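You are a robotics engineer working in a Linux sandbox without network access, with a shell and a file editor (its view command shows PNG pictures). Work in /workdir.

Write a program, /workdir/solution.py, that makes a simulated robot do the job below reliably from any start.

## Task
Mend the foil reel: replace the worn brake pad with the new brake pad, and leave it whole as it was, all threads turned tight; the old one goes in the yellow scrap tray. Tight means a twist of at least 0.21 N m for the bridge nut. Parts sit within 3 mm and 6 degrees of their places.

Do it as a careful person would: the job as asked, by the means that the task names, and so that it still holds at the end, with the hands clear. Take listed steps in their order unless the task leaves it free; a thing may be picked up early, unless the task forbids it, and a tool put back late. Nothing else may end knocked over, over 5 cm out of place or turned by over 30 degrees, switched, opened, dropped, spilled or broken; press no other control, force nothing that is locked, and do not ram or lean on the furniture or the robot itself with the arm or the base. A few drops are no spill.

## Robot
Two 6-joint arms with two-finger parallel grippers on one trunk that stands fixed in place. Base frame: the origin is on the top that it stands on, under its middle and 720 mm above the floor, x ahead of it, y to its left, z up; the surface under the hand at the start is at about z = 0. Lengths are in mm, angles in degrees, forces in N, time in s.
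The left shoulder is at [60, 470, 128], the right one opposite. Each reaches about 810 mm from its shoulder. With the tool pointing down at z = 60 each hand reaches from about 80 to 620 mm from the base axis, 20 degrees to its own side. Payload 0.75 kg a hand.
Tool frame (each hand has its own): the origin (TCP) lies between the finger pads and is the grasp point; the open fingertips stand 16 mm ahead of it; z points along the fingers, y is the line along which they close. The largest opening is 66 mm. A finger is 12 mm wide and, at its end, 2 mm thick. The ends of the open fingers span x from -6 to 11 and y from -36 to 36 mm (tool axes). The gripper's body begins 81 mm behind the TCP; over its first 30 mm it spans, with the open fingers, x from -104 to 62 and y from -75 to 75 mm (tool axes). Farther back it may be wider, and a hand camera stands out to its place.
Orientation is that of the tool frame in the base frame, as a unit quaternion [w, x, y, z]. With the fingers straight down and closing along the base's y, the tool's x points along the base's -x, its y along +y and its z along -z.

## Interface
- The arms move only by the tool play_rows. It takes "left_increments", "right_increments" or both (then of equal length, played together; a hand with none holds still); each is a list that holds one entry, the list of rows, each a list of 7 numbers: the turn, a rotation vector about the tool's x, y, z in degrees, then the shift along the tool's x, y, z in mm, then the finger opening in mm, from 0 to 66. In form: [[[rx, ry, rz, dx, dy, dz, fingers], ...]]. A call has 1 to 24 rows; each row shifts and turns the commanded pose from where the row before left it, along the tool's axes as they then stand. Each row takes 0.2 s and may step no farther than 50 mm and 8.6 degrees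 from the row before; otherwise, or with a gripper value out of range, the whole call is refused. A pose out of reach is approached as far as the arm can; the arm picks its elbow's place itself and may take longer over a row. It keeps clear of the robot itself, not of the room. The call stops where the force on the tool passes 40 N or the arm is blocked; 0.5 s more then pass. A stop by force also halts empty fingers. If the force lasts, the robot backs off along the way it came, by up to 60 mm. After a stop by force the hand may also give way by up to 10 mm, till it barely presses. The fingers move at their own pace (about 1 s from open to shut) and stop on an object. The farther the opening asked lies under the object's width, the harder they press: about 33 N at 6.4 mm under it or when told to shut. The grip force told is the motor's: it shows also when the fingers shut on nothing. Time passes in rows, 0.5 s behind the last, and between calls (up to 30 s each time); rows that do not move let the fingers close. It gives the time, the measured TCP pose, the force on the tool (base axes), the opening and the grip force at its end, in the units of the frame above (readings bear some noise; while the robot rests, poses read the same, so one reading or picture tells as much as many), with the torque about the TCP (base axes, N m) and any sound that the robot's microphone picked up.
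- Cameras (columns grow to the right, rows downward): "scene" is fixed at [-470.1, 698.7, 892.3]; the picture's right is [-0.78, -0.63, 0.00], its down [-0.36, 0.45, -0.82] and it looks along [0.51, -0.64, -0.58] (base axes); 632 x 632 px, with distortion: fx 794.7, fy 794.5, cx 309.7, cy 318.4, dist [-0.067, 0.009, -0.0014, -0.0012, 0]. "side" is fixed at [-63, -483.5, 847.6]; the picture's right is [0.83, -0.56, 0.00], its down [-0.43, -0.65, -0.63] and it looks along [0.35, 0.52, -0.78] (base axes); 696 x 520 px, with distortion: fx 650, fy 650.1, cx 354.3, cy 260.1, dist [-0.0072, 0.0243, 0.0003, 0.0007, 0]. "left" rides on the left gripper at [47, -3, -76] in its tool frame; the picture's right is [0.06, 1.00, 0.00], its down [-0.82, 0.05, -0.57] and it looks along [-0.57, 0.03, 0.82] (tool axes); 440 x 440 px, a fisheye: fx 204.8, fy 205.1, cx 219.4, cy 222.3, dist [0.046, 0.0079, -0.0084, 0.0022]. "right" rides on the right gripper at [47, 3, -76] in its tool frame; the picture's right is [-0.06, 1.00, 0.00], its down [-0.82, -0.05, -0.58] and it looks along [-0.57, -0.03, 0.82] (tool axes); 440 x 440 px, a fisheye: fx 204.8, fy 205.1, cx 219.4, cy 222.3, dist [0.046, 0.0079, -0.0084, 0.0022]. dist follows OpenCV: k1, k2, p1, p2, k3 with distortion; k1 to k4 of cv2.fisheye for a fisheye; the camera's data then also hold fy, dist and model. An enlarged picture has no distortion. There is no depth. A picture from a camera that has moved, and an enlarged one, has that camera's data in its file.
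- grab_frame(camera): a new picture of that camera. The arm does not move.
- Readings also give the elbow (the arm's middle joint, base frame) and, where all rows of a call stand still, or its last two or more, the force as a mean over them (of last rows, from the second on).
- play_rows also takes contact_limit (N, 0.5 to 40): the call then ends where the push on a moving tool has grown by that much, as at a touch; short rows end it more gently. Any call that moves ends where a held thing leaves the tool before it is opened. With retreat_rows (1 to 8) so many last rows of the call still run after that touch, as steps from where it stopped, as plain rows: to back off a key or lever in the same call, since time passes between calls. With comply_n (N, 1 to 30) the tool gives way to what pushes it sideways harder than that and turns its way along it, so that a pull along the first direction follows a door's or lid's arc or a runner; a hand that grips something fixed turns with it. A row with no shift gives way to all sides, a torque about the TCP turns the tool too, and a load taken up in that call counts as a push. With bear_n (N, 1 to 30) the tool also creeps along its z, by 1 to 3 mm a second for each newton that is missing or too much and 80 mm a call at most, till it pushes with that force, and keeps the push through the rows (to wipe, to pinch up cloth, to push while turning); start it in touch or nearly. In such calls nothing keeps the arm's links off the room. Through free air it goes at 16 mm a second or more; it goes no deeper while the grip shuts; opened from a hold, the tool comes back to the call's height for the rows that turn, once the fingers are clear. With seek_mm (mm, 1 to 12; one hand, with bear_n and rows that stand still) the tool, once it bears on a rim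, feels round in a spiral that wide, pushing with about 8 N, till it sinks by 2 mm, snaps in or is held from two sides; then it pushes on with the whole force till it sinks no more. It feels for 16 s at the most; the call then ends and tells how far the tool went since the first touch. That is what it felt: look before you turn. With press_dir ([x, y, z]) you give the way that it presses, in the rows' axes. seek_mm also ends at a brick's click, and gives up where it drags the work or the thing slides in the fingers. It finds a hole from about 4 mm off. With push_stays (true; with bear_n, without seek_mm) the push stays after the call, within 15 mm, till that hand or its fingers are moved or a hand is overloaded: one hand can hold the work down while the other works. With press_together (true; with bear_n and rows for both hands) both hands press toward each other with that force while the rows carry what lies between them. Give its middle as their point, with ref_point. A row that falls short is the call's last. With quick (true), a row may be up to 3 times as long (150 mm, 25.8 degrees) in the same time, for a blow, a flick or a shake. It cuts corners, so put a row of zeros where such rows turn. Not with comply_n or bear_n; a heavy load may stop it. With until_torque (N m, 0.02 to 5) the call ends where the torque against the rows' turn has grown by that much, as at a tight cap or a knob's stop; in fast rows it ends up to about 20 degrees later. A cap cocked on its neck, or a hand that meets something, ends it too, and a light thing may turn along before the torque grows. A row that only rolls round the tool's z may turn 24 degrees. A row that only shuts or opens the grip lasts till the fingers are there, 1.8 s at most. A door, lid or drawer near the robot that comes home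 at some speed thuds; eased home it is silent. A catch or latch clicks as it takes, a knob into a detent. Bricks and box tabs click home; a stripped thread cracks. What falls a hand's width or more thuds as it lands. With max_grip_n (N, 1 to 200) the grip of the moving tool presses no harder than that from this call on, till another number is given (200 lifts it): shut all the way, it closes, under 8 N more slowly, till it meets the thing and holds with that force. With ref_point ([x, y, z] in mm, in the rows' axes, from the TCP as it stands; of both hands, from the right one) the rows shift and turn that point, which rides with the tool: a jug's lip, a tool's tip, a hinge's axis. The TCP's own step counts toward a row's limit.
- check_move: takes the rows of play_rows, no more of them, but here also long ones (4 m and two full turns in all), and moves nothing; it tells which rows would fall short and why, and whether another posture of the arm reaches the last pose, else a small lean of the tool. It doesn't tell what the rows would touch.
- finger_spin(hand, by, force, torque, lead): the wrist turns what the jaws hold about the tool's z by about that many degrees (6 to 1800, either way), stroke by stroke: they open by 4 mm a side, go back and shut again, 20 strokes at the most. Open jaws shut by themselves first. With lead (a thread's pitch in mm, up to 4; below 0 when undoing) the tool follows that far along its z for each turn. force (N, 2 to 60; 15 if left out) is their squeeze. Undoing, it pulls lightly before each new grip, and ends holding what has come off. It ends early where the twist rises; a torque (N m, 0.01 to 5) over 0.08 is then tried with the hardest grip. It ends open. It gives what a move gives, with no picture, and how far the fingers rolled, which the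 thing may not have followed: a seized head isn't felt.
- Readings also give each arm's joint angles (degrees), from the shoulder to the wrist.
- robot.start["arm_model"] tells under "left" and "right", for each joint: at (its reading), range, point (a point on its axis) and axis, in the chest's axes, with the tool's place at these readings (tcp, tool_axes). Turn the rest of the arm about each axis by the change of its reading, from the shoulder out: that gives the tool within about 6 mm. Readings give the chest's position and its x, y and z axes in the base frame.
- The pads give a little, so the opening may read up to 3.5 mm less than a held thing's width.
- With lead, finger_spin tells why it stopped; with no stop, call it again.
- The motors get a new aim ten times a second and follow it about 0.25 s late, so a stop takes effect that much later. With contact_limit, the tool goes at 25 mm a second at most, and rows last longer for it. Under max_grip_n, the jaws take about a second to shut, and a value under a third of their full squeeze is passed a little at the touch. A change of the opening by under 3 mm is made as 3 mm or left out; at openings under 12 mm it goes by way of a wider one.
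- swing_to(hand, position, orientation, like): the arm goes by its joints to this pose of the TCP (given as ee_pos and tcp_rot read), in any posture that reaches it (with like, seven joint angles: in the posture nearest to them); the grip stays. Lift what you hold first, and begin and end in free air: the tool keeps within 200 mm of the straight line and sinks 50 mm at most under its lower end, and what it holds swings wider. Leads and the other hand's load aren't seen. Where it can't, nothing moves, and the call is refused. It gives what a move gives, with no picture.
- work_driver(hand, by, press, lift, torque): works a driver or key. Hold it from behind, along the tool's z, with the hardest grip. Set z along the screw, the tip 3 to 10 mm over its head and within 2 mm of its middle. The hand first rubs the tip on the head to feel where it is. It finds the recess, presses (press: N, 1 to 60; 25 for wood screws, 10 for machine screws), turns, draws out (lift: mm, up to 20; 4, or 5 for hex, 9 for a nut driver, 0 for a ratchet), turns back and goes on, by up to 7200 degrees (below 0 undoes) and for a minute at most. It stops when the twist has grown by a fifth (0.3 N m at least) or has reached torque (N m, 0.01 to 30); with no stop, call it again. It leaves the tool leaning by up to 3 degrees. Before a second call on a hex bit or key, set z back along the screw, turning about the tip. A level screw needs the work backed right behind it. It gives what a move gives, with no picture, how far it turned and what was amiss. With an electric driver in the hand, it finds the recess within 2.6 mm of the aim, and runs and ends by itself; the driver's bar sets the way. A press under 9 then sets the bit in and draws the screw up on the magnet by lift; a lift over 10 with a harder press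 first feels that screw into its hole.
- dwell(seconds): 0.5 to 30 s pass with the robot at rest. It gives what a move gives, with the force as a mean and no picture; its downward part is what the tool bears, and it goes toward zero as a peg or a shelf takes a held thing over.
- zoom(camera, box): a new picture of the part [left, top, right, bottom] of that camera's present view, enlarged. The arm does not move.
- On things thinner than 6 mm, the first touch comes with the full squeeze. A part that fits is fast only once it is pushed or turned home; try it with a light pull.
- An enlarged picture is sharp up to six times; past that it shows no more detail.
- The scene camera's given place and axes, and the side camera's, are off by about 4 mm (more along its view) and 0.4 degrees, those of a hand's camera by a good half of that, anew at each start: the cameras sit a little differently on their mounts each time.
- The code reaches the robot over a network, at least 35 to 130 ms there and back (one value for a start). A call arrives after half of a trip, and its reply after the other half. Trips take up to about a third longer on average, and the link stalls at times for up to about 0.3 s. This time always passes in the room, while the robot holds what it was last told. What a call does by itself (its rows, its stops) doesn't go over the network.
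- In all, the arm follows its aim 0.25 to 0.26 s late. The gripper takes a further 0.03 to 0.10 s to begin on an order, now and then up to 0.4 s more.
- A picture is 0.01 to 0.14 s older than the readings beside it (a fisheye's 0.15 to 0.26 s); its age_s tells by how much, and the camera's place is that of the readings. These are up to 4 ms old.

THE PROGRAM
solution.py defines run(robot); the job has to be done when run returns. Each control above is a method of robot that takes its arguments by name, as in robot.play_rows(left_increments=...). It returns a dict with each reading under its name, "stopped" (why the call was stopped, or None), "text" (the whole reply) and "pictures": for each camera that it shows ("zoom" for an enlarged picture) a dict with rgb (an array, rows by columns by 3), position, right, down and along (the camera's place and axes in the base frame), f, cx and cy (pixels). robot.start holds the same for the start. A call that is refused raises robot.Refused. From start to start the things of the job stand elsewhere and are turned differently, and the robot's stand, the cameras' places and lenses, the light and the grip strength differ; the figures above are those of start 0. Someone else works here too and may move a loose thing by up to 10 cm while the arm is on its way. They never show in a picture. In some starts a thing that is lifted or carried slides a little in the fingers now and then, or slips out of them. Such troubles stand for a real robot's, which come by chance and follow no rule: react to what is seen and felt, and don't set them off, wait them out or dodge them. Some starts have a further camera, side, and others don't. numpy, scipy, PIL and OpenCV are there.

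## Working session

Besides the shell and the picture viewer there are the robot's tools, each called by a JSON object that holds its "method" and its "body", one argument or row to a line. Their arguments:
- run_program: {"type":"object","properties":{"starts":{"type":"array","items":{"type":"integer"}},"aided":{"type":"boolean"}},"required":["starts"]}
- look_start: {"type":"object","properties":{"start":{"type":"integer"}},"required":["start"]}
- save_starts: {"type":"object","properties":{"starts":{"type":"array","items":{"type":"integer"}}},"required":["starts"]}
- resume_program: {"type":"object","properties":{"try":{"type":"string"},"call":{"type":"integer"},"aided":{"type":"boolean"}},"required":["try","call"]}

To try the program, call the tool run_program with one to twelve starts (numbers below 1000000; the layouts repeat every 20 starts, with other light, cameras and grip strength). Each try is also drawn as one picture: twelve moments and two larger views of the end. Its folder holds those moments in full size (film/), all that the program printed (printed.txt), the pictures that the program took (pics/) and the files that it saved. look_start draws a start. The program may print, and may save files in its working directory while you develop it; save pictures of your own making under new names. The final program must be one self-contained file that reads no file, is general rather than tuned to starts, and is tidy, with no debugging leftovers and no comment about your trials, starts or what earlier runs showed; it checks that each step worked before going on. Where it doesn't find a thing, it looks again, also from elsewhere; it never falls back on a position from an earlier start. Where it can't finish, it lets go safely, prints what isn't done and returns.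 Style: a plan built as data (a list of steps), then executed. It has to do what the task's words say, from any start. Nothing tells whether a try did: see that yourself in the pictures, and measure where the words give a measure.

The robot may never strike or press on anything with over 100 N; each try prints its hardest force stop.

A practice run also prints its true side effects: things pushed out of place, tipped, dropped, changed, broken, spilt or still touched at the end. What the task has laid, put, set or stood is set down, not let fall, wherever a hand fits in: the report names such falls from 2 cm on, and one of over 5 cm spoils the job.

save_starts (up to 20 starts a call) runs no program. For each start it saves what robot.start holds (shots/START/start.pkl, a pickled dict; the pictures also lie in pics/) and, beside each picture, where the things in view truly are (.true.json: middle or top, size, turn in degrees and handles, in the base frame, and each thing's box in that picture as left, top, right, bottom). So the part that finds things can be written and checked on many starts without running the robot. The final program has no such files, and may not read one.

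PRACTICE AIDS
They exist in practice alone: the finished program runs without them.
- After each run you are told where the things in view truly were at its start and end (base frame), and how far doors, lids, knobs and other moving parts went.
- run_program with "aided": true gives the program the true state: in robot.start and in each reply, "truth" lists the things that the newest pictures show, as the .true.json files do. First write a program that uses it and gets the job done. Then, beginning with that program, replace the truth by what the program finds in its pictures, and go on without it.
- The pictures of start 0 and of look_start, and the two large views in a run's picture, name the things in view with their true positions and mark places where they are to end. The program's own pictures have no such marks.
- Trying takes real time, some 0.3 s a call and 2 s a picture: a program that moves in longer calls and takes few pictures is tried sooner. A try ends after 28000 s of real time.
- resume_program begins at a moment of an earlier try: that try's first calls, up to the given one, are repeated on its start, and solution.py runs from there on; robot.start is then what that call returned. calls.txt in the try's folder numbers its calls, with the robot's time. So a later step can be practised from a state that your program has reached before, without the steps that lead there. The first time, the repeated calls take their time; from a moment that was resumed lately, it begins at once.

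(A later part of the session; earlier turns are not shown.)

View /workdir/pics/m.png

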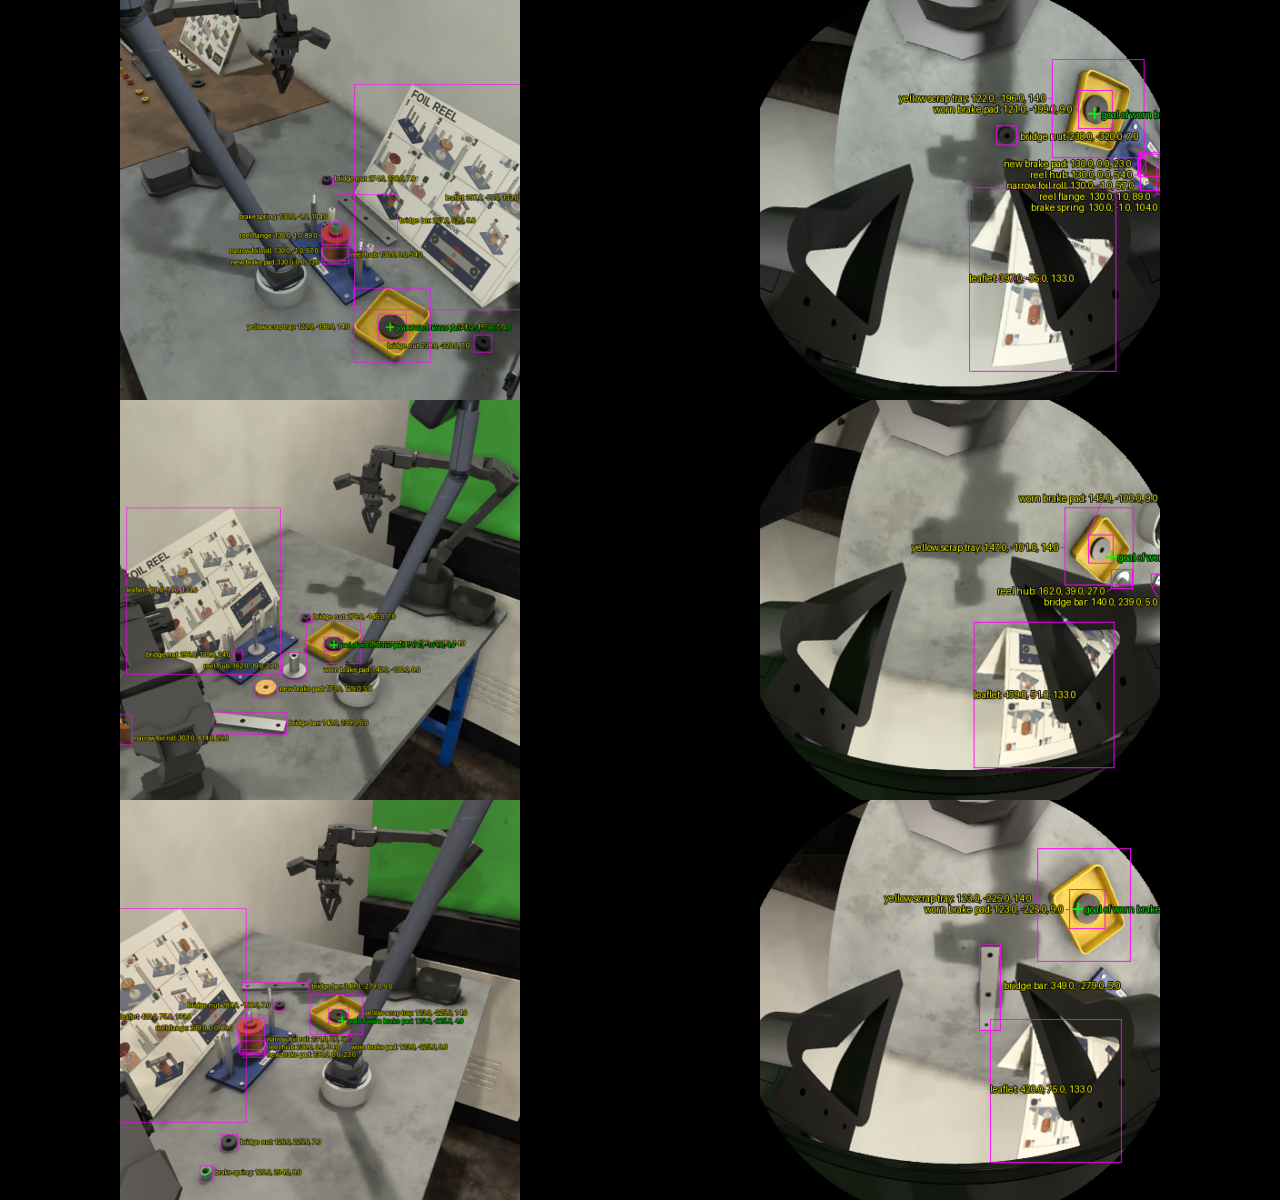

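```bash
cd /workdir/dev; wc -l src/*.py; cat src/a_geo.py | head -150
```

```text
  192 src/a_geo.py
  293 src/b_see.py
  283 src/c_models.py
  320 src/d_arm.py
  294 src/e_plan.py
  564 src/f_job.py
 1946 total
"""Mend the foil reel: take it apart, change the brake pad, put it together and tighten the bridge nuts.

Things are found by fitting their edges to the pictures. The arms' readings are some millimetres and degrees
off, so each arm learns its errors from how the reel's fixed stand looks to its hand camera. Grips, resting
places and ways are planned from what has been seen. The steps are listed in PLAN, at the end of the file.
"""
import collections
import contextlib
import functools
import itertools
import time

import cv2
import numpy as np
from scipy.spatial import ConvexHull
from scipy.spatial.transform import Rotation


class Trouble(Exception):
    """A step did not work out."""


class NoWay(Trouble):
    """An arm can't get past the things in its way."""


class Impasse(Trouble):
    """A thing can't be seen or reached as matters stand."""


# ---------------------------------------------------------------- geometry (mm, degrees)

def rot(v):
    return cv2.Rodrigues(np.radians(np.asarray(v, float)))[0]


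def rotvec(R):
    return Rotation.from_matrix(R).as_rotvec(degrees=True)


def frame(p=(0, 0, 0), turn=(0, 0, 0)):
    T = np.eye(4)
    T[:3, :3], T[:3, 3] = rot(turn), p
    return T


def twist(v):
    return frame(v[:3], v[3:])


def untwist(T):
    return np.r_[T[:3, 3], rotvec(T[:3, :3])]


def inv(T):
    M = np.eye(4)
    M[:3, :3], M[:3, 3] = T[:3, :3].T, -T[:3, :3].T @ T[:3, 3]
    return M


def apply(T, P):
    return np.asarray(P, float) @ T[:3, :3].T + T[:3, 3]


def first(items):
    return items[0]


def unit(v):
    return v / (np.linalg.norm(v, axis=-1, keepdims=True) + 1e-12)


def gap(goal, T):
    """Shift and turn, in the outer axes, that lead from T to goal."""
    return np.r_[goal[:3, 3] - T[:3, 3], rotvec(goal[:3, :3] @ T[:3, :3].T)]


def shifted(T, shift, turn=(0, 0, 0)):
    M = T.copy()
    M[:3, :3] = rot(turn) @ T[:3, :3]
    M[:3, 3] += shift
    return M


def raised(T, dz):
    return shifted(T, (0, 0, dz))


def between(A, B, step, turn_step):
    """Poses along the straight way from A (left out) to B."""
    d = gap(B, A)
    n = int(max(1, np.ceil(np.linalg.norm(d[:3]) / step), np.ceil(np.linalg.norm(d[3:]) / turn_step)))
    return [shifted(A, d[:3] * k / n, d[3:] * k / n) for k in range(1, n + 1)]


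def downward(p, yaw=0):
    """Tool pose with the fingers down, turned about the vertical."""
    return frame(p, (0, 0, yaw)) @ np.diag([-1., 1, -1, 1])


def upright(T, z):
    return frame((*T[:2, 3], z), (0, 0, yaw_of(T)))


def spun(T, angle):
    return T @ frame(turn=(0, 0, angle))


def yaw_of(T):
    return np.degrees(np.arctan2(-T[0, 1], T[1, 1]))


def wrapped(angle):
    return (angle + 180) % 360 - 180


def tilt_of(T):
    return np.degrees(np.arccos(np.clip(T[2, 2], -1, 1)))


def spread(*sigmas):
    return np.diag(np.square(np.array(sigmas, float)))


def carry_over(T):
    """Matrix that takes a small twist in T's own axes to the same motion in the outer axes."""
    A = np.kron(np.eye(2), T[:3, :3])
    A[:3, 3:] = np.radians(np.cross(T[:3, 3], T[:3, :3].T).T)
    return A


def ring(x, y, r, z, n):
    a = (np.arange(n) + .5) * 2 * np.pi / n
    return np.c_[x + r * np.cos(a), y + r * np.sin(a), np.full(n, float(z))]


# A solid is a convex body, given by the rows (normal, offset) of its bounding planes.

def hull(P):
    return np.unique(ConvexHull(P).equations.round(6), axis=0)


def box(low, high):
    return np.vstack([np.c_[np.eye(3), -np.array(high, float)], np.c_[-np.eye(3), np.array(low, float)]])


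def cylinder(x, y, r, z0, z1):
    n = ring(0, 0, 1, 0, 16)
    return np.vstack([np.c_[n, -r - n[:, 0] * x - n[:, 1] * y], [0, 0, 1, -z1], [0, 0, -1, z0]])
```

```bash
cd /workdir/dev; cat src/d_arm.py
```

```text
# ---------------------------------------------------------------- an arm that learns its own errors

class Chain:
    """Kinematics of one arm by its joint readings."""

    def __init__(self, model, chest):
        self.used = [i for i, axis in enumerate(model['axis']) if np.linalg.norm(axis) > .5]
        self.q0 = np.array(model['at'])[self.used]
        self.limits = np.array(model['range'])[self.used]
        self.axes = unit(np.array(model['axis'])[self.used]) @ chest[:3, :3].T
        self.points = apply(chest, np.array(model['point'])[self.used])
        self.tool = chest @ frame(model['tcp'], rotvec(np.array(model['tool_axes']).T))
        self.shoulder, elbow, wrist = self.points[[1, 2, 4]]
        self.wrist = apply(inv(self.tool), wrist)
        self.span = np.linalg.norm(elbow - self.shoulder) + np.linalg.norm(wrist - elbow)

    def forward(self, q):
        """The tool's pose, its Jacobian and a point on each joint's axis."""
        T, M, axes, points = np.eye(4), np.eye(4), np.empty((6, 3)), np.empty((6, 3))
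        for j, (axis, point) in enumerate(zip(self.axes, self.points)):
            axes[j], points[j] = T[:3, :3] @ axis, T[:3, :3] @ point + T[:3, 3]
            M[:3, :3] = rot(axis * (q[j] - self.q0[j]))
            M[:3, 3] = point - M[:3, :3] @ point
            T = T @ M
        T = T @ self.tool
        return T, np.vstack([np.radians(np.cross(axes, T[:3, 3] - points)).T, axes.T]), points

    def inverse(self, goal, q):
        """Joint angles near q that give the pose, or None."""
        for _ in range(25):
            T, J, _ = self.forward(q)
            miss = gap(goal, T)
            if np.abs(miss).max() < .005:
                return q
            d = np.linalg.solve(J.T @ J + 1e-4 * np.eye(6), J.T @ miss)
            q = q + d * min(1, 25 / np.abs(d).max())
        return None


class Arm:
    """Poses are true ones. The errors of the readings are learnt from pictures of the reel:
    an offset for each joint, a misplaced foot, and a rest at the tool that fades as the arm moves on."""

    SLACK = np.array([.27, .62, .35, .05, .08, .4])   # how far a joint's aim must lead before the joint follows
    GIVE = np.array([1.33, .22, .25, 5.5, 1.55, 5.5])   # how far each joint yields to a N m
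    TRIFLE = np.array([.07, .08, .15, 0, 0, .2])      # joint errors not worth turning back for
    SPARE = np.array([1, 3, 14, 5, 3, 5])             # what a plan leaves free before each joint's limit
    WAIST_STOP = 76.                                  # farther in, the arm meets the robot's body
    WRIST_STOP = 10.                                  # straighter, the wrist may flip over
    REST = spread(.6, .6, .6, .2, .2, .2)

    def __init__(self, robot, side):
        self.robot, self.side, self.sign = robot, side, 1 if side == 'left' else -1
        start = robot.start
        chest = frame(start['chest position'], rotvec(np.array(start['chest axes']).T))
        self.chain = Chain(start['arm_model'][side], chest)
        self.low, self.high = self.chain.limits[:, 0] + [3, 3, 12, 3, 3, 3], self.chain.limits[:, 1] - 3
        self.high[0], self.low[4] = self.WAIST_STOP, self.WRIST_STOP
        self.mount, self.mount_support = MOUNTS[side], .5
        self.errors = np.zeros(18)
        self.doubt = spread(1.5, 1, 1.5, 3.5, 3.5, 3.5, 8, 8, 3, 1, .5, 1, .6, .6, .6, .2, .2, .2)
        self.grip, self.load, self.q = FULL_OPEN, None, None
        self.read(start)
        self.aim, self.trail = self.q.copy(), np.zeros(6)
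        self.home = self.joints_for(downward((240, self.sign * 390, 220), -30 * self.sign))

    # -- where the arm is

    def read(self, reply):
        self.reply = reply
        w, x, y, z = reply[self.side + '_tcp_rot']
        told = frame(reply[self.side + '_ee_pos'], Rotation.from_quat([x, y, z, w]).as_rotvec(degrees=True))
        self.opening = reply[self.side + '_opening']
        self.take_place(told, np.array(reply[self.side + '_joint angles'])[self.chain.used])

    def take_place(self, told, near):
        q = self.chain.inverse(told, near)
        q = near if q is None else q
        if self.q is not None:
            way = gap(told, self.chain.forward(self.q)[0])
            keep = np.exp(-np.linalg.norm(way[:3]) / 150 - np.linalg.norm(way[3:]) / 60)
            fade = np.r_[np.ones(12), np.full(6, keep)]
            self.errors, self.doubt = self.errors * fade, self.doubt * np.outer(fade, fade)
            self.doubt[12:, 12:] += (1 - keep ** 2) * self.REST
        self.q = q

    def pose_at(self, q):
        return twist(self.errors[6:12]) @ self.chain.forward(q + self.errors[:6])[0] @ twist(self.errors[12:])

    @property
    def pose(self):
        return self.pose_at(self.q)

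    @property
    def away(self):
        return np.abs(self.q - self.home).max() > 5

    def waist_for(self, goal):
        """The first joint's angle for a pose, and the wrist's distance from the shoulder."""
        out = apply(inv(twist(self.errors[6:12])) @ goal, self.chain.wrist) - self.chain.shoulder
        return np.degrees(np.arctan2(-self.sign * out[1], out[0])) - self.errors[0], np.linalg.norm(out)

    def may_reach(self, goal):
        waist, distance = self.waist_for(goal)
        return waist < self.WAIST_STOP and distance < self.chain.span - 4

    def joints_for(self, goal, near=None, spare=0):
        """The readings at which the tool truly stands at goal, or None if it can't."""
        waist = self.waist_for(goal)[0]
        seed = np.array([waist, 0, 80, 0, 100, waist + self.sign * yaw_of(goal)]) if near is None else near
        on_chain = inv(twist(self.errors[6:12])) @ goal @ inv(twist(self.errors[12:]))
        q = self.chain.inverse(on_chain, seed + self.errors[:6])
        if q is None:
            return None
        q = wrapped(q - self.errors[:6]) if near is None else q - self.errors[:6]
        return q if self.leeway(q) > spare else None

    def leeway(self, q):
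        """How far the joints are from their limits, in units of SPARE."""
        return (np.minimum(q - self.low, self.high - q) / self.SPARE).min()

    def forearm(self, q):
        elbow, wrist = apply(twist(self.errors[6:12]), self.chain.forward(q + self.errors[:6])[2][[2, 4]])
        return as_balls(np.linspace(elbow, wrist, 8), 38)

    def torque_about(self, point):
        """The torque on the tool about the vertical through point."""
        lever = (self.pose[:3, 3] - point) / 1000
        return self.reply[self.side + '_ft_torque'][2] + np.cross(lever, self.reply[self.side + '_force'])[2]

    # -- looking

    def look(self):
        time.sleep(.25)  # the picture is older than the readings
        view = View(self.robot.grab_frame(camera=self.side)['pictures'][self.side])
        self.take_place(view.pose @ inv(MOUNTS[self.side]), self.q)
        view.pose = self.pose @ self.mount
        view.blinds = view.own_blinds = moved(finger_solids(round(self.opening)), inv(self.mount))
        A = self.sensitivity(view.pose)
        view.doubt = A @ self.doubt @ A.T
        return view

    def find_mount(self):
        """Find the camera's place on the hand from the fingers in its picture, if they show better than before."""
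        view = self.look()
        view.pose, view.blinds = MOUNTS[self.side], []
        to_tool = carry_over(view.pose)
        shape, doubt = finger_edges(self.opening), to_tool @ spread(2.5, 2.5, 2.5, .2, .2, .2) @ to_tool.T
        for shift in itertools.product((0, -4, 4), (0, -3, 3), (0, -5, 5)):
            fit = Fit(view, shape, frame(shift), doubt, ((16, 8), (8, 3), (3, .9)))
            if fit.support > self.mount_support + .01:
                self.mount, self.mount_support = inv(fit.pose) @ view.pose, fit.support
        log('mount', self.side, self.mount_support, untwist(view.pose @ inv(self.mount)))  #D

    def sensitivity(self, place):
        """How a thing that truly stands at place seems to move, in its own axes, with each error."""
        T, J, _ = self.chain.forward(self.q + self.errors[:6])
        about_tool = carry_over(frame(T[:3, 3])) @ J
        return -carry_over(inv(place)) @ np.hstack([about_tool, np.eye(6), carry_over(T)])

    def learn(self, view, shape, place):
        """Fit a shape whose place is known, and learn from where it seems to be; tells whether it showed."""
        A = self.sensitivity(place)
        on_camera = carry_over(inv(place) @ view.pose)
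        doubt = A @ self.doubt @ A.T + on_camera @ spread(.15, .15, .25, .05, .05, .05) @ on_camera.T
        if doubt[0, 0] + doubt[1, 1] > 6 ** 2:
            guesses = [shifted(place, (x, y, 0)) for x in (0, -20, 20) for y in (0, -20, 20)]
            fit = max((Fit(view, shape, guess, doubt, WIDE) for guess in guesses), key=lambda fit: fit.support)
        else:
            fit = Fit(view, shape, place, doubt, NEAR)
        note(view, fit, 'learn', self.side, untwist(inv(place) @ fit.pose))  #D
        if fit.support < .45 or fit.count < 30:
            return False
        gain = self.doubt @ A.T @ np.linalg.inv(doubt)
        self.errors = self.errors + gain @ untwist(inv(place) @ fit.pose)
        self.doubt = self.doubt - gain @ (doubt - np.linalg.inv(np.linalg.inv(doubt) + fit.knowledge)) @ gain.T
        view.pose, view.doubt = self.pose @ self.mount, PLACED_CAMERA
        return True

    def see_load(self, view):
        """Find anew how the held part sits between the fingers."""
        part = self.load
        if not self.holds(part):
            raise Trouble(f'the {part.name} has left the fingers')
        view.blinds, A = view.own_blinds, carry_over(inv(part.hold) @ PADS)
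        doubt = A @ spread(2, .6, 2, .5, 2.5, .5) @ A.T
        fit = Fit(view, part.looks(), self.pose @ part.hold, doubt, NEAR)
        slid = max((Fit(view, part.looks(), self.pose @ tipped(part.hold, angle), 9 * doubt, WIDE)
                    for angle in (0, -7, 7) if not angle or fit.support < .6), key=lambda fit: fit.support)
        fit = slid if slid.support > fit.support + .06 else fit
        note(view, fit, 'load', part.name, untwist(inv(part.hold) @ inv(self.pose) @ fit.pose), untwist(fit.pose), truly(part))  #D
        if fit.support > .4:
            part.hold = inv(self.pose) @ fit.pose

    # -- moving

    def rows_to(self, aims):
        rows, T = [], self.chain.forward(self.aim)[0]
        for aim in aims:
            for step in between(T, self.chain.forward(aim)[0], 45, 8):
                d = untwist(inv(T) @ step)
                rows.append([*map(float, d[3:]), *map(float, d[:3]), float(self.grip)])
                T = step
        return rows

    def play(self, rows, aim, free, **options):
        """Play rows that end at the joint aim; tells whether they ran through or were ended by until_torque.
        In free air, learn by how much the joints trail their aim."""
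        for i in range(0, len(rows), 24):
            self.read(self.robot.play_rows(**{self.side + '_increments': [rows[i:i + 24]]}, **options))
            stop = self.reply['stopped']
            if stop:
                self.aim = self.q
                if 'torque grew' in stop:
                    return False
                raise Trouble(f'the {self.side} arm was {stop.split(";")[0]}')
            if 'out of reach' in self.reply['text']:
                self.aim = self.q + self.trail
                raise Trouble(f'the {self.side} arm fell short')
        self.aim = aim
        if free:
            self.trail = np.clip(self.trail, aim - self.q - self.SLACK, aim - self.q + self.SLACK)
        return True

    def run_joints(self, path, free=True, **options):
        """Lead the joints through the angles in path, taking up their slack at each turning back."""
        aims, q = [], self.q
        slack = np.clip(self.aim - self.q - self.trail, -self.SLACK, self.SLACK)
        for goal in path:
            wanted = np.sign(goal - q) * self.SLACK
            goes = (np.abs(goal - q) > self.TRIFLE) | (np.abs(wanted - slack) < .15)
            q, slack = np.where(goes, goal, q), np.where(goes, wanted, slack)
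            aims.append(np.minimum(q + self.trail + slack, [self.WAIST_STOP + .35] + 5 * [180]))
        return self.play(self.rows_to(aims), aims[-1], free, **options)

    def move(self, *goals, step=12, **options):
        """Go along straight lines, by step in each row."""
        path, q, T, spare = [], self.q, self.pose, min(0, self.leeway(self.q)) - .6
        for goal in goals:
            for pose in between(T, goal, step, 7):
                q = self.joints_for(pose, q, spare)
                if q is None:
                    raise Trouble(f'the {self.side} arm cannot reach {goal[:3, 3].round()}')
                path.append(q)
            T = goal
        return self.run_joints(path, **options)

    def swing(self, stations, step=30):
        """The joint angles, row by row, on straight lines in joint space through stations."""
        path = [stations[0]]
        for a, b in zip(stations, stations[1:]):
            speed = np.array([self.chain.forward(q)[1] @ (b - a) for q in (a, (a + b) / 2, b)])
            rows = np.linalg.norm(speed.reshape(3, 2, 3), axis=2) / [step, 7]
            path += list(np.linspace(a, b, int(np.ceil(rows.max())) + 1)[1:])
        return path

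    def drawn_up(self, q, lift, fold=0):
        """q with the shoulder lifted and the elbow folded, the tool leaning as before where it can."""
        return np.clip(q + [0, -lift, fold, 0, lift - fold, 0], self.low, self.high)

    def detours(self, goal):
        """Joint angles by way of which the arm might get to goal, the plainest first."""
        for lift in ((5, 0), (10, 0), (17, 0), (26, 0), (20, 25), (36, 0), (40, 40)):
            yield from (self.drawn_up(q, *lift) for q in (self.q, goal))
        yield self.drawn_up(self.home, 10)
        chance = np.random.default_rng(0)
        for _ in range(80):
            yield self.drawn_up(self.q + chance.random(6) * (goal - self.q), *chance.uniform((0, -20), (50, 45)))
            for q in (self.q, goal):
                yield self.drawn_up(q + chance.normal(0, (4, 0, 0, 5, 5, 15)), *chance.uniform((0, -5), (12, 12)))

    def settle(self, goal, tolerance, tries):
        """Nudge the tool till it rests at goal. What counts most is where its load then stands in plan."""
        hold, lever = (self.load.hold, self.load.half.max() + 10) if self.load else (np.eye(4), 40)
        weights = np.array([1, 1, .25 if self.load else .5, .6, .6, np.radians(lever)])
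        for attempt in range(tries + 1):
            miss = gap(goal @ hold, self.pose @ hold) * weights
            size = max(np.linalg.norm(miss[:3]), np.linalg.norm(miss[3:]))
            trace(self, attempt, miss / weights, size)  #D
            if size < tolerance + .03 * attempt or attempt == tries:
                return
            to_load = carry_over(frame(-self.pose[:3, :3] @ hold[:3, 3]))
            J = to_load @ self.chain.forward(self.q + self.errors[:6])[1] * weights[:, None]
            d = np.linalg.solve(J.T @ J + .05 * np.eye(6), J.T @ miss)
            taken_up = np.abs(np.sign(d) * self.SLACK - (self.aim - self.q - self.trail)) < .15
            J = J * ((np.abs(d) > self.TRIFLE) | taken_up)
            self.run_joints([self.q + .8 * np.linalg.solve(J.T @ J + .05 * np.eye(6), J.T @ miss)])

    def brace(self, weight):
        """Let the joints' aim lead by what they will yield to a weight (N), so that it does not pull the hand aside."""
        levers = np.degrees(self.chain.forward(self.q)[1][2]) / 1000
        self.trail = self.trail + self.GIVE * levers * weight

    def ease(self):
        """Stop pressing on what the tool has met."""
        self.run_joints([self.q], free=False)

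    def roll(self, angle, rise, pace, **options):
        """Turn the last joint alone, anticlockwise as seen from above, while the hand rises."""
        n = int(abs(angle) / pace) + 1
        goal = self.chain.forward(self.aim)[0] @ frame((0, 0, -rise), (0, 0, -angle))
        aim = self.chain.inverse(goal, self.aim + [0, 0, 0, 0, 0, self.sign * angle])
        row = [0, 0, float(-angle / n), 0, 0, float(-rise / n), float(self.grip)]
        return self.play([row] * n, aim, False, **options)

        if opening != self.grip:
            self.grip = opening
            self.play([[0, 0, 0, 0, 0, 0, float(opening)]], self.aim, False, max_grip_n=200)

    def holds(self, part):
        return self.grip < part.width and part.least_width - 4.5 < self.opening < part.width + 3

    def clamp(self, part):
        self.set_grip(part.least_width - (6.5 if part.least_width < 20 else 9))
        log('clamp', part.name, self.opening, self.reply[self.side + '_gripper_force'])  #D
        if not self.holds(part):
            raise Trouble(f'the fingers do not hold the {part.name}')
```

```bash
cd /workdir/dev; cat src/e_plan.py
```

```text
# ---------------------------------------------------------------- what stands where, and the ways round it

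OVER_REEL, OVER_TABLE, PLATE_TOP, TRAY_FLOOR = 150, 70, 10, 4
TO_THE_WALL = 390  # free depth of the bench behind the reel, which is bolted to it
TO_THE_SIDE = 595  # free width to each side of the robot

FAILURE = 20  # what it adds to the cost of a stance that it has been tried in vain

# A place for a part, the tool's pose that has it there, and the joint angles when it is raised by lift.
Stance = collections.namedtuple('Stance', 'cost arm spin place tool opening lift hover')


class Bulk:
    """Shapes at their poses, each grown by its own margin."""

    def __init__(self, items):
        self.balls = np.vstack([placed(np.vstack(shape.balls), T) + [0, 0, 0, margin]
                                for shape, T, margin in items if shape.balls])
        self.planes = stacked([E - [0, 0, 0, margin] for shape, T, margin in items for E in moved(shape.solids, T)])

    def room(self, other, T):
        """The distance that is left to other, which stands at T."""
        return min(clearance(placed(other.balls, T), self.planes), clearance(placed(self.balls, inv(T)), other.planes))

    def room_at(self, arm, hand, q):
        """The distance that is left to an arm's hand and forearm at the joint angles q."""
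        return min(self.room(hand, arm.pose_at(q)), clearance(arm.forearm(q), self.planes))


def cheapest(stances):
    """The first of stances that is good enough, else the cheapest, else None."""
    best = None
    for stance in stances:
        if best is None or stance.cost < best.cost - .7:
            best = stance
        if best.cost < 1.5:
            break
    return best


def hand_bulk(opening, load=None):
    return Bulk([(hand_shape(opening), np.eye(4), 0)] + ([(load.shape, load.hold, 0)] if load else []))


empty_hand = functools.lru_cache(None)(hand_bulk)


class Bench:
    """What is known of the things on the table, and how the arms can get at them."""

    def __init__(self, arms):
        self.arms, self.stand, self.parts = arms, stand_shape(), all_parts()
        self.reel, self.leaflet, self.tray = fixtures()
        self.tried, self.failed = None, []  # the last tool pose that was made for, and those that came to nothing

    def things(self, but=None):
        """All that stand at a known place."""
        return [thing for thing in (self.reel, self.leaflet, self.tray, *self.parts.values())
                if thing.where not in (None, 'hand') and thing is not but]

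    def found(self, thing, pose):
        if isinstance(thing, Bar) and abs(wrapped(yaw_of(pose) - yaw_of(thing.pose))) > 90:
            pose = spun(pose, 180)
        if thing.forms and thing.reversible and pose[:3, 2] @ thing.pose[:3, 2] < -.5:
            pose = thing.overturned(pose)
        in_tray = thing.dropped and self.tray.distance(pose[:2, 3]) <= 0 and tilt_of(pose) < 60
        thing.pose, thing.where = pose, 'tray' if in_tray else 'astray' if pose[2, 3] > 1 else 'table'

    def shapes(self, but=None):
        """Each thing's shape and pose, and the margin that the hands keep to it."""
        return [(self.stand, thing.pose, 2) if thing is self.reel else
                (thing.shape, thing.pose, 1 if thing.where == 'reel' else thing.margin) for thing in self.things(but)]

    def obstacles(self, arm, but=None, table=-3):
        room = Shape().drum(62, 0, 85).drum(45, 85, 450).drum(115, 0, 130, at=arm.chain.shoulder[:2])
        back = self.reel.pose[0, 3] + TO_THE_WALL if self.reel.where else 500
        other_hand, beside = np.sort(arm.sign * np.array([(-260, -600), (TO_THE_SIDE, 999)]))
        room.solids += [box((-999, -999, -99), (999, 999, table)), box((back, -999, 0), (1999, 999, 999)),
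                        box((0, other_hand[0], 180), (380, other_hand[1], 600)),
                        box((-999, beside[0], 0), (999, beside[1], 999))]
        return Bulk([(room, np.eye(4), 0)] + self.shapes(but))

    def blind(self, view, but=None, arm=None):
        """Tell a view what hides things in it."""
        shapes = [(shape, T) for shape, T, _ in self.shapes(but)]
        if arm and arm.load and arm.load is not but:
            shapes.append((arm.load.shape, arm.pose @ arm.load.hold))
        view.blinds = view.own_blinds + [E for shape, T in shapes for E in moved(shape.solids, inv(view.pose) @ T)]
        return view

    # -- places

    def seat(self, part):
        return self.reel.pose @ part.seat

    def places(self, part, where):
        """Poses for a part on the reel, in the tray or on the table, each with a cost, the cheapest first.
        A toppled part is to get as near upright as can be."""
        if where == 'reel':
            return [(cant_cost(cant), self.seat(part) @ frame(turn=(0, cant, 0))) for cant in part.cants]
        if where == 'tray':
            return [(np.hypot(x, y) / 4, self.tray.pose @ frame((x, y, TRAY_FLOOR)))
                    for x, y in sorted(itertools.product((0, 9, -9), (0, 18, -18)), key=np.linalg.norm)]
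        if part.toppled and part.pose[2, 3] < 60:
            return self.free_places(part, part.pose, [tilt for tilt in part.tilts if tilt < tilt_of(part.pose) - 30])
        return self.free_places(part, part.pose)

    def free_places(self, part, near, tilts=()):
        """Poses on the table where there is room for a part, as it lies or at one of tilts."""
        grid = np.stack(np.meshgrid(np.arange(120., 401, 20), np.arange(-420., 421, 20)), -1).reshape(-1, 2)
        spots = []
        for yaw in part.resting_yaws:
            covered = grid[:, None] + np.linspace(-part.half, part.half, 7) @ rot((0, 0, yaw))[:2, :2].T
            spaces = [np.linalg.norm(covered - arm.chain.shoulder[:2], axis=2).min(1) - 150 for arm in self.arms]
            spaces += [np.linalg.norm(covered, axis=2).min(1) - 70]
            spaces += [thing.distance(covered).min(1) for thing in self.things(part)]
            space = np.min(spaces, 0) - part.radius
            cost = np.linalg.norm(grid - near[:2, 3], axis=1) / 40 + np.maximum(0, 70 - space) / 4
            spots += [(c, frame((*xy, 0), (0, 0, yaw))) for c, xy in zip(cost[space > 30], grid[space > 30])]
        spots.sort(key=first)
        if not part.toppled:
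            return spots
        apart = []
        for cost, spot in spots:
            if len(apart) < 7 and all(np.linalg.norm(gap(spot, T)) > 55 for _, T in apart):
                apart.append((cost, spot))
        lies = [(tilt / 2.5, part.lying(tilt)) for tilt in tilts] or [(0, part.lying(tilt_of(part.pose)))]
        return sorted(((cost + extra, spun(spot, yaw) @ lie) for extra, lie in lies
                       for cost, spot in apart for yaw in range(0, 360, 30)), key=first)

    def footings(self, thing):
        """The flat things that a part may come to lie on, with the heights of their tops."""
        flat = [(part, part.pose[2, 3] + part.height) for part in self.parts.values()
                if part.height <= 10 and part.where in ('table', 'tray') and part.radius > thing.radius]
        return [(under, z) for under, z in [(self.reel, PLATE_TOP), (self.tray, TRAY_FLOOR), *flat]
                if under.where and thing.loose]

    def floor(self, thing, xy):
        """The height at which a thing would lie at each of the points xy."""
        return np.max([np.zeros(len(xy))] + [z * (under.distance(xy) <= 0) for under, z in self.footings(thing)], 0)

    def spots(self, thing, low, high, mistakes=()):
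        """The points between the corners low and high where a thing might lie."""
        xy = np.stack(np.meshgrid(*[np.arange(a, b + 1, thing.step) for a, b in zip(low, high)]), -1).reshape(-1, 2)
        feet = [((0, 0), 50)] + [(arm.chain.shoulder[:2], 90) for arm in self.arms] + [(xy, 20) for xy in mistakes]
        for middle, radius in feet:
            xy = xy[np.linalg.norm(xy - middle, axis=1) > radius]
        for other in self.things(thing):
            if other.where != 'reel' and not (thing.dropped and other in dict(self.footings(thing))):
                xy = xy[other.distance(xy) > .5 * thing.radius]
        return np.c_[xy, self.floor(thing, xy)]

    def lift_at(self, part, place):
        by_the_reel = self.reel.distance(place[:2, 3]) < 25 + part.radius
        return max(25, (OVER_REEL if by_the_reel else OVER_TABLE) - place[2, 3])

    # -- stances

    def stances(self, arm, part, hold, place, obstacles, spins, give=0):
        """The turns of place at which the arm can come from above with that hold. give eats into the margins."""
        hand, lift, grasp = empty_hand(part.open), self.lift_at(part, place), inv(hold)
        if part.toppled:  # the fingers close level, so that it does not roll
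            spins = [spin for spin in spins if abs(place[2, :3] @ rot((0, 0, spin)) @ grasp[:3, 1]) < .09]
        for spin in spins:
            tool = spun(place, spin) @ grasp
            room = headroom(tool) - 11
            if room < -give or not (arm.may_reach(tool) and arm.may_reach(raised(tool, lift))):
                continue
            for height in np.arange(0, lift, 14):
                room = min(room, obstacles.room(hand, raised(tool, height)))
                if room < -give:
                    break
            q = None if room < -give else arm.joints_for(tool, None, .3)
            hover = None if q is None else arm.joints_for(raised(tool, lift), q, .3)
            if hover is None or clearance(arm.forearm(q), obstacles.planes) < 0:
                continue
            leeway = min(arm.leeway(q), arm.leeway(hover))
            cost = max(0, 6 - room) + 2 * max(0, 3 - leeway) + 20 * max(0, 1 - leeway)
            cost += max(0, 128 - tilt_of(tool)) / 2
            cost += FAILURE * sum(np.abs(gap(tool, T)).max() < 15 for T in self.failed)
            yield Stance(cost, arm, spin, spun(place, spin), tool, part.open, lift, hover)

    def putting(self, arm, part, hold, places, give=0):
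        """A cheap stance for putting a part down at one of places, or None."""
        obstacles, landing, found = self.obstacles(arm, part), part.landing(hold), []
        for cost, place in places:
            held = landing if place[2, 3] < 10 and not part.toppled else hold
            stance = cheapest(self.stances(arm, part, held, place, obstacles, part.spins, give))
            if stance:
                found.append(stance._replace(cost=stance.cost + cost))
                if stance.cost < 3 or len(found) == 8:
                    break
        return cheapest(found)

    def taking(self, part, start, places):
        """A cheap stance for taking a part at start with a hold that also serves at one of places, or None.
        It had best arrive there unturned."""
        best, obstacles = None, [self.obstacles(arm, part) for arm in self.arms]
        for lean, (arm, around) in itertools.product(part.leans_at(start), zip(self.arms, obstacles)):
            if best and lean.effort() + places[0][0] + 2 > best.cost:
                break
            hold, squared = part.hold_for(lean), part.hold_for(lean._replace(cant=0))  # the pads square it
            can_take = any(self.stances(arm, part, hold, start, around, part.spins))
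            put = can_take and self.putting(arm, part, squared, places)
            if put:
                take = cheapest(self.stances(arm, part, hold, start, around, [put.spin, *part.spins]))
                take = take._replace(cost=take.cost + put.cost + lean.effort(),
                                     place=spun(take.tool @ squared, -take.spin))
                best = take if best is None or take.cost < best.cost else best
        return best

    def relay(self, part, where, holder=None):
        """The spot on the table, if any, that a part can best be brought to on its way to where."""
        goals, tried, routes = self.places(part, where), [], [(np.inf, [])]
        for cost, spot in self.free_places(part, goals[0][1]):
            if all(np.abs(gap(spot, T)).max() > 55 for T in tried):
                via = [(0, spot)]
                there = self.putting(holder, part, part.hold, via) if holder else self.taking(part, part.pose, via)
                if there or not holder:
                    tried.append(spot)
                onward = there and self.taking(part, spot, goals)
                if onward:
                    routes.append((cost / 2 + there.cost + onward.cost, via))
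                if len(tried) == 14 or (onward and onward.cost < 14):
                    break
        return min(routes, key=first)[1]

    def fetching(self, part, where):
        """The stance for taking a part on its way to where, or None."""
        return (self.taking(part, part.pose, self.places(part, where))
                or self.taking(part, part.pose, self.relay(part, where)))

    def setting(self, arm, part, where):
        """Where a held part goes next on its way to where, and the stance for that."""
        spots = []
        if where != 'table' or part.toppled:
            stance = self.putting(arm, part, part.hold, self.places(part, where), 2)
            if stance and (part.toppled or stance.cost < 2 * FAILURE):
                return where, stance
            spots = self.relay(part, where, arm)
        elif isinstance(part, Bar):  # it needs a spot from which it gets back
            spots = self.relay(part, 'reel', arm)
        stance = self.putting(arm, part, part.hold, spots or self.free_places(part, part.pose), 2)
        if not stance:
            raise Trouble(f'there is no place for the {part.name}')
        return 'table', stance

    def sweep(self, nut):
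        """The stances of the widest stroke that a hand can make round a nut on its stud, in anticlockwise order."""
        place, best = upright(self.seat(nut), NUT_HOME), (0, [])
        for lean, arm in itertools.product(nut.leans, self.arms):
            pitch = abs(lean.pitch)
            if pitch > 40 or best[0] > (330 if pitch == 0 else 160) - 2 * pitch:
                break
            run, hold = [], nut.hold_for(lean)
            stances = list(self.stances(arm, nut, hold, place, self.obstacles(arm, nut), range(-180, 180, 10)))
            for stance in stances * 2:
                joined = run and stance.cost < 20 and 0 < arm.sign * (stance.hover[5] - run[-1].hover[5]) < 16
                run = run + [stance] if joined else [stance]
                merit = 10 * (len(run) - 1) - 2 * pitch - np.mean([stance.cost for stance in run])
                best = max(best, (merit, run), key=first)
        if len(best[1]) < 5:
            raise Trouble(f'no hand can turn the {nut.name}')
        return best[1]

    # -- ways

    def way(self, arm, goal):
        """Joint angles, row by row, that lead the arm and its load to goal clear of all things."""
        obstacles, hand = self.obstacles(arm, table=30), hand_bulk(max(arm.grip, round(arm.opening)), arm.load)
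        room = functools.partial(obstacles.room_at, arm, hand)
        ends = [(arm.pose_at(q), room(q) - 1.5) for q in (arm.q, goal)]

        def needed(q):
            T = arm.pose_at(q)
            return min(14, *(at_end + np.linalg.norm(gap(T, end)[:3]) / 5 for end, at_end in ends))

        def clear(a, b):
            return all(room(q) > needed(q) for q in arm.swing([a, b], 15))

        if clear(arm.q, goal):
            return arm.swing([arm.q, goal])
        trees = [[arm.q]], [[goal]]  # the routes that are known to be clear from each end
        for via in filter(lambda via: room(via) > needed(via), arm.detours(goal)):
            out, back = links = [next((route for route in tree[:25] if clear(route[-1], via)), None) for tree in trees]
            if out and back:
                log('way', len(out), len(back), [len(t) for t in trees], [round(float(e[1]), 1) for e in ends])  #D
                return arm.swing(out + [via] + back[::-1])
            for tree, route in zip(trees, links):
                if route:
                    tree.append(route + [via])
        raise NoWay(f'the {arm.side} arm has no free way')
```

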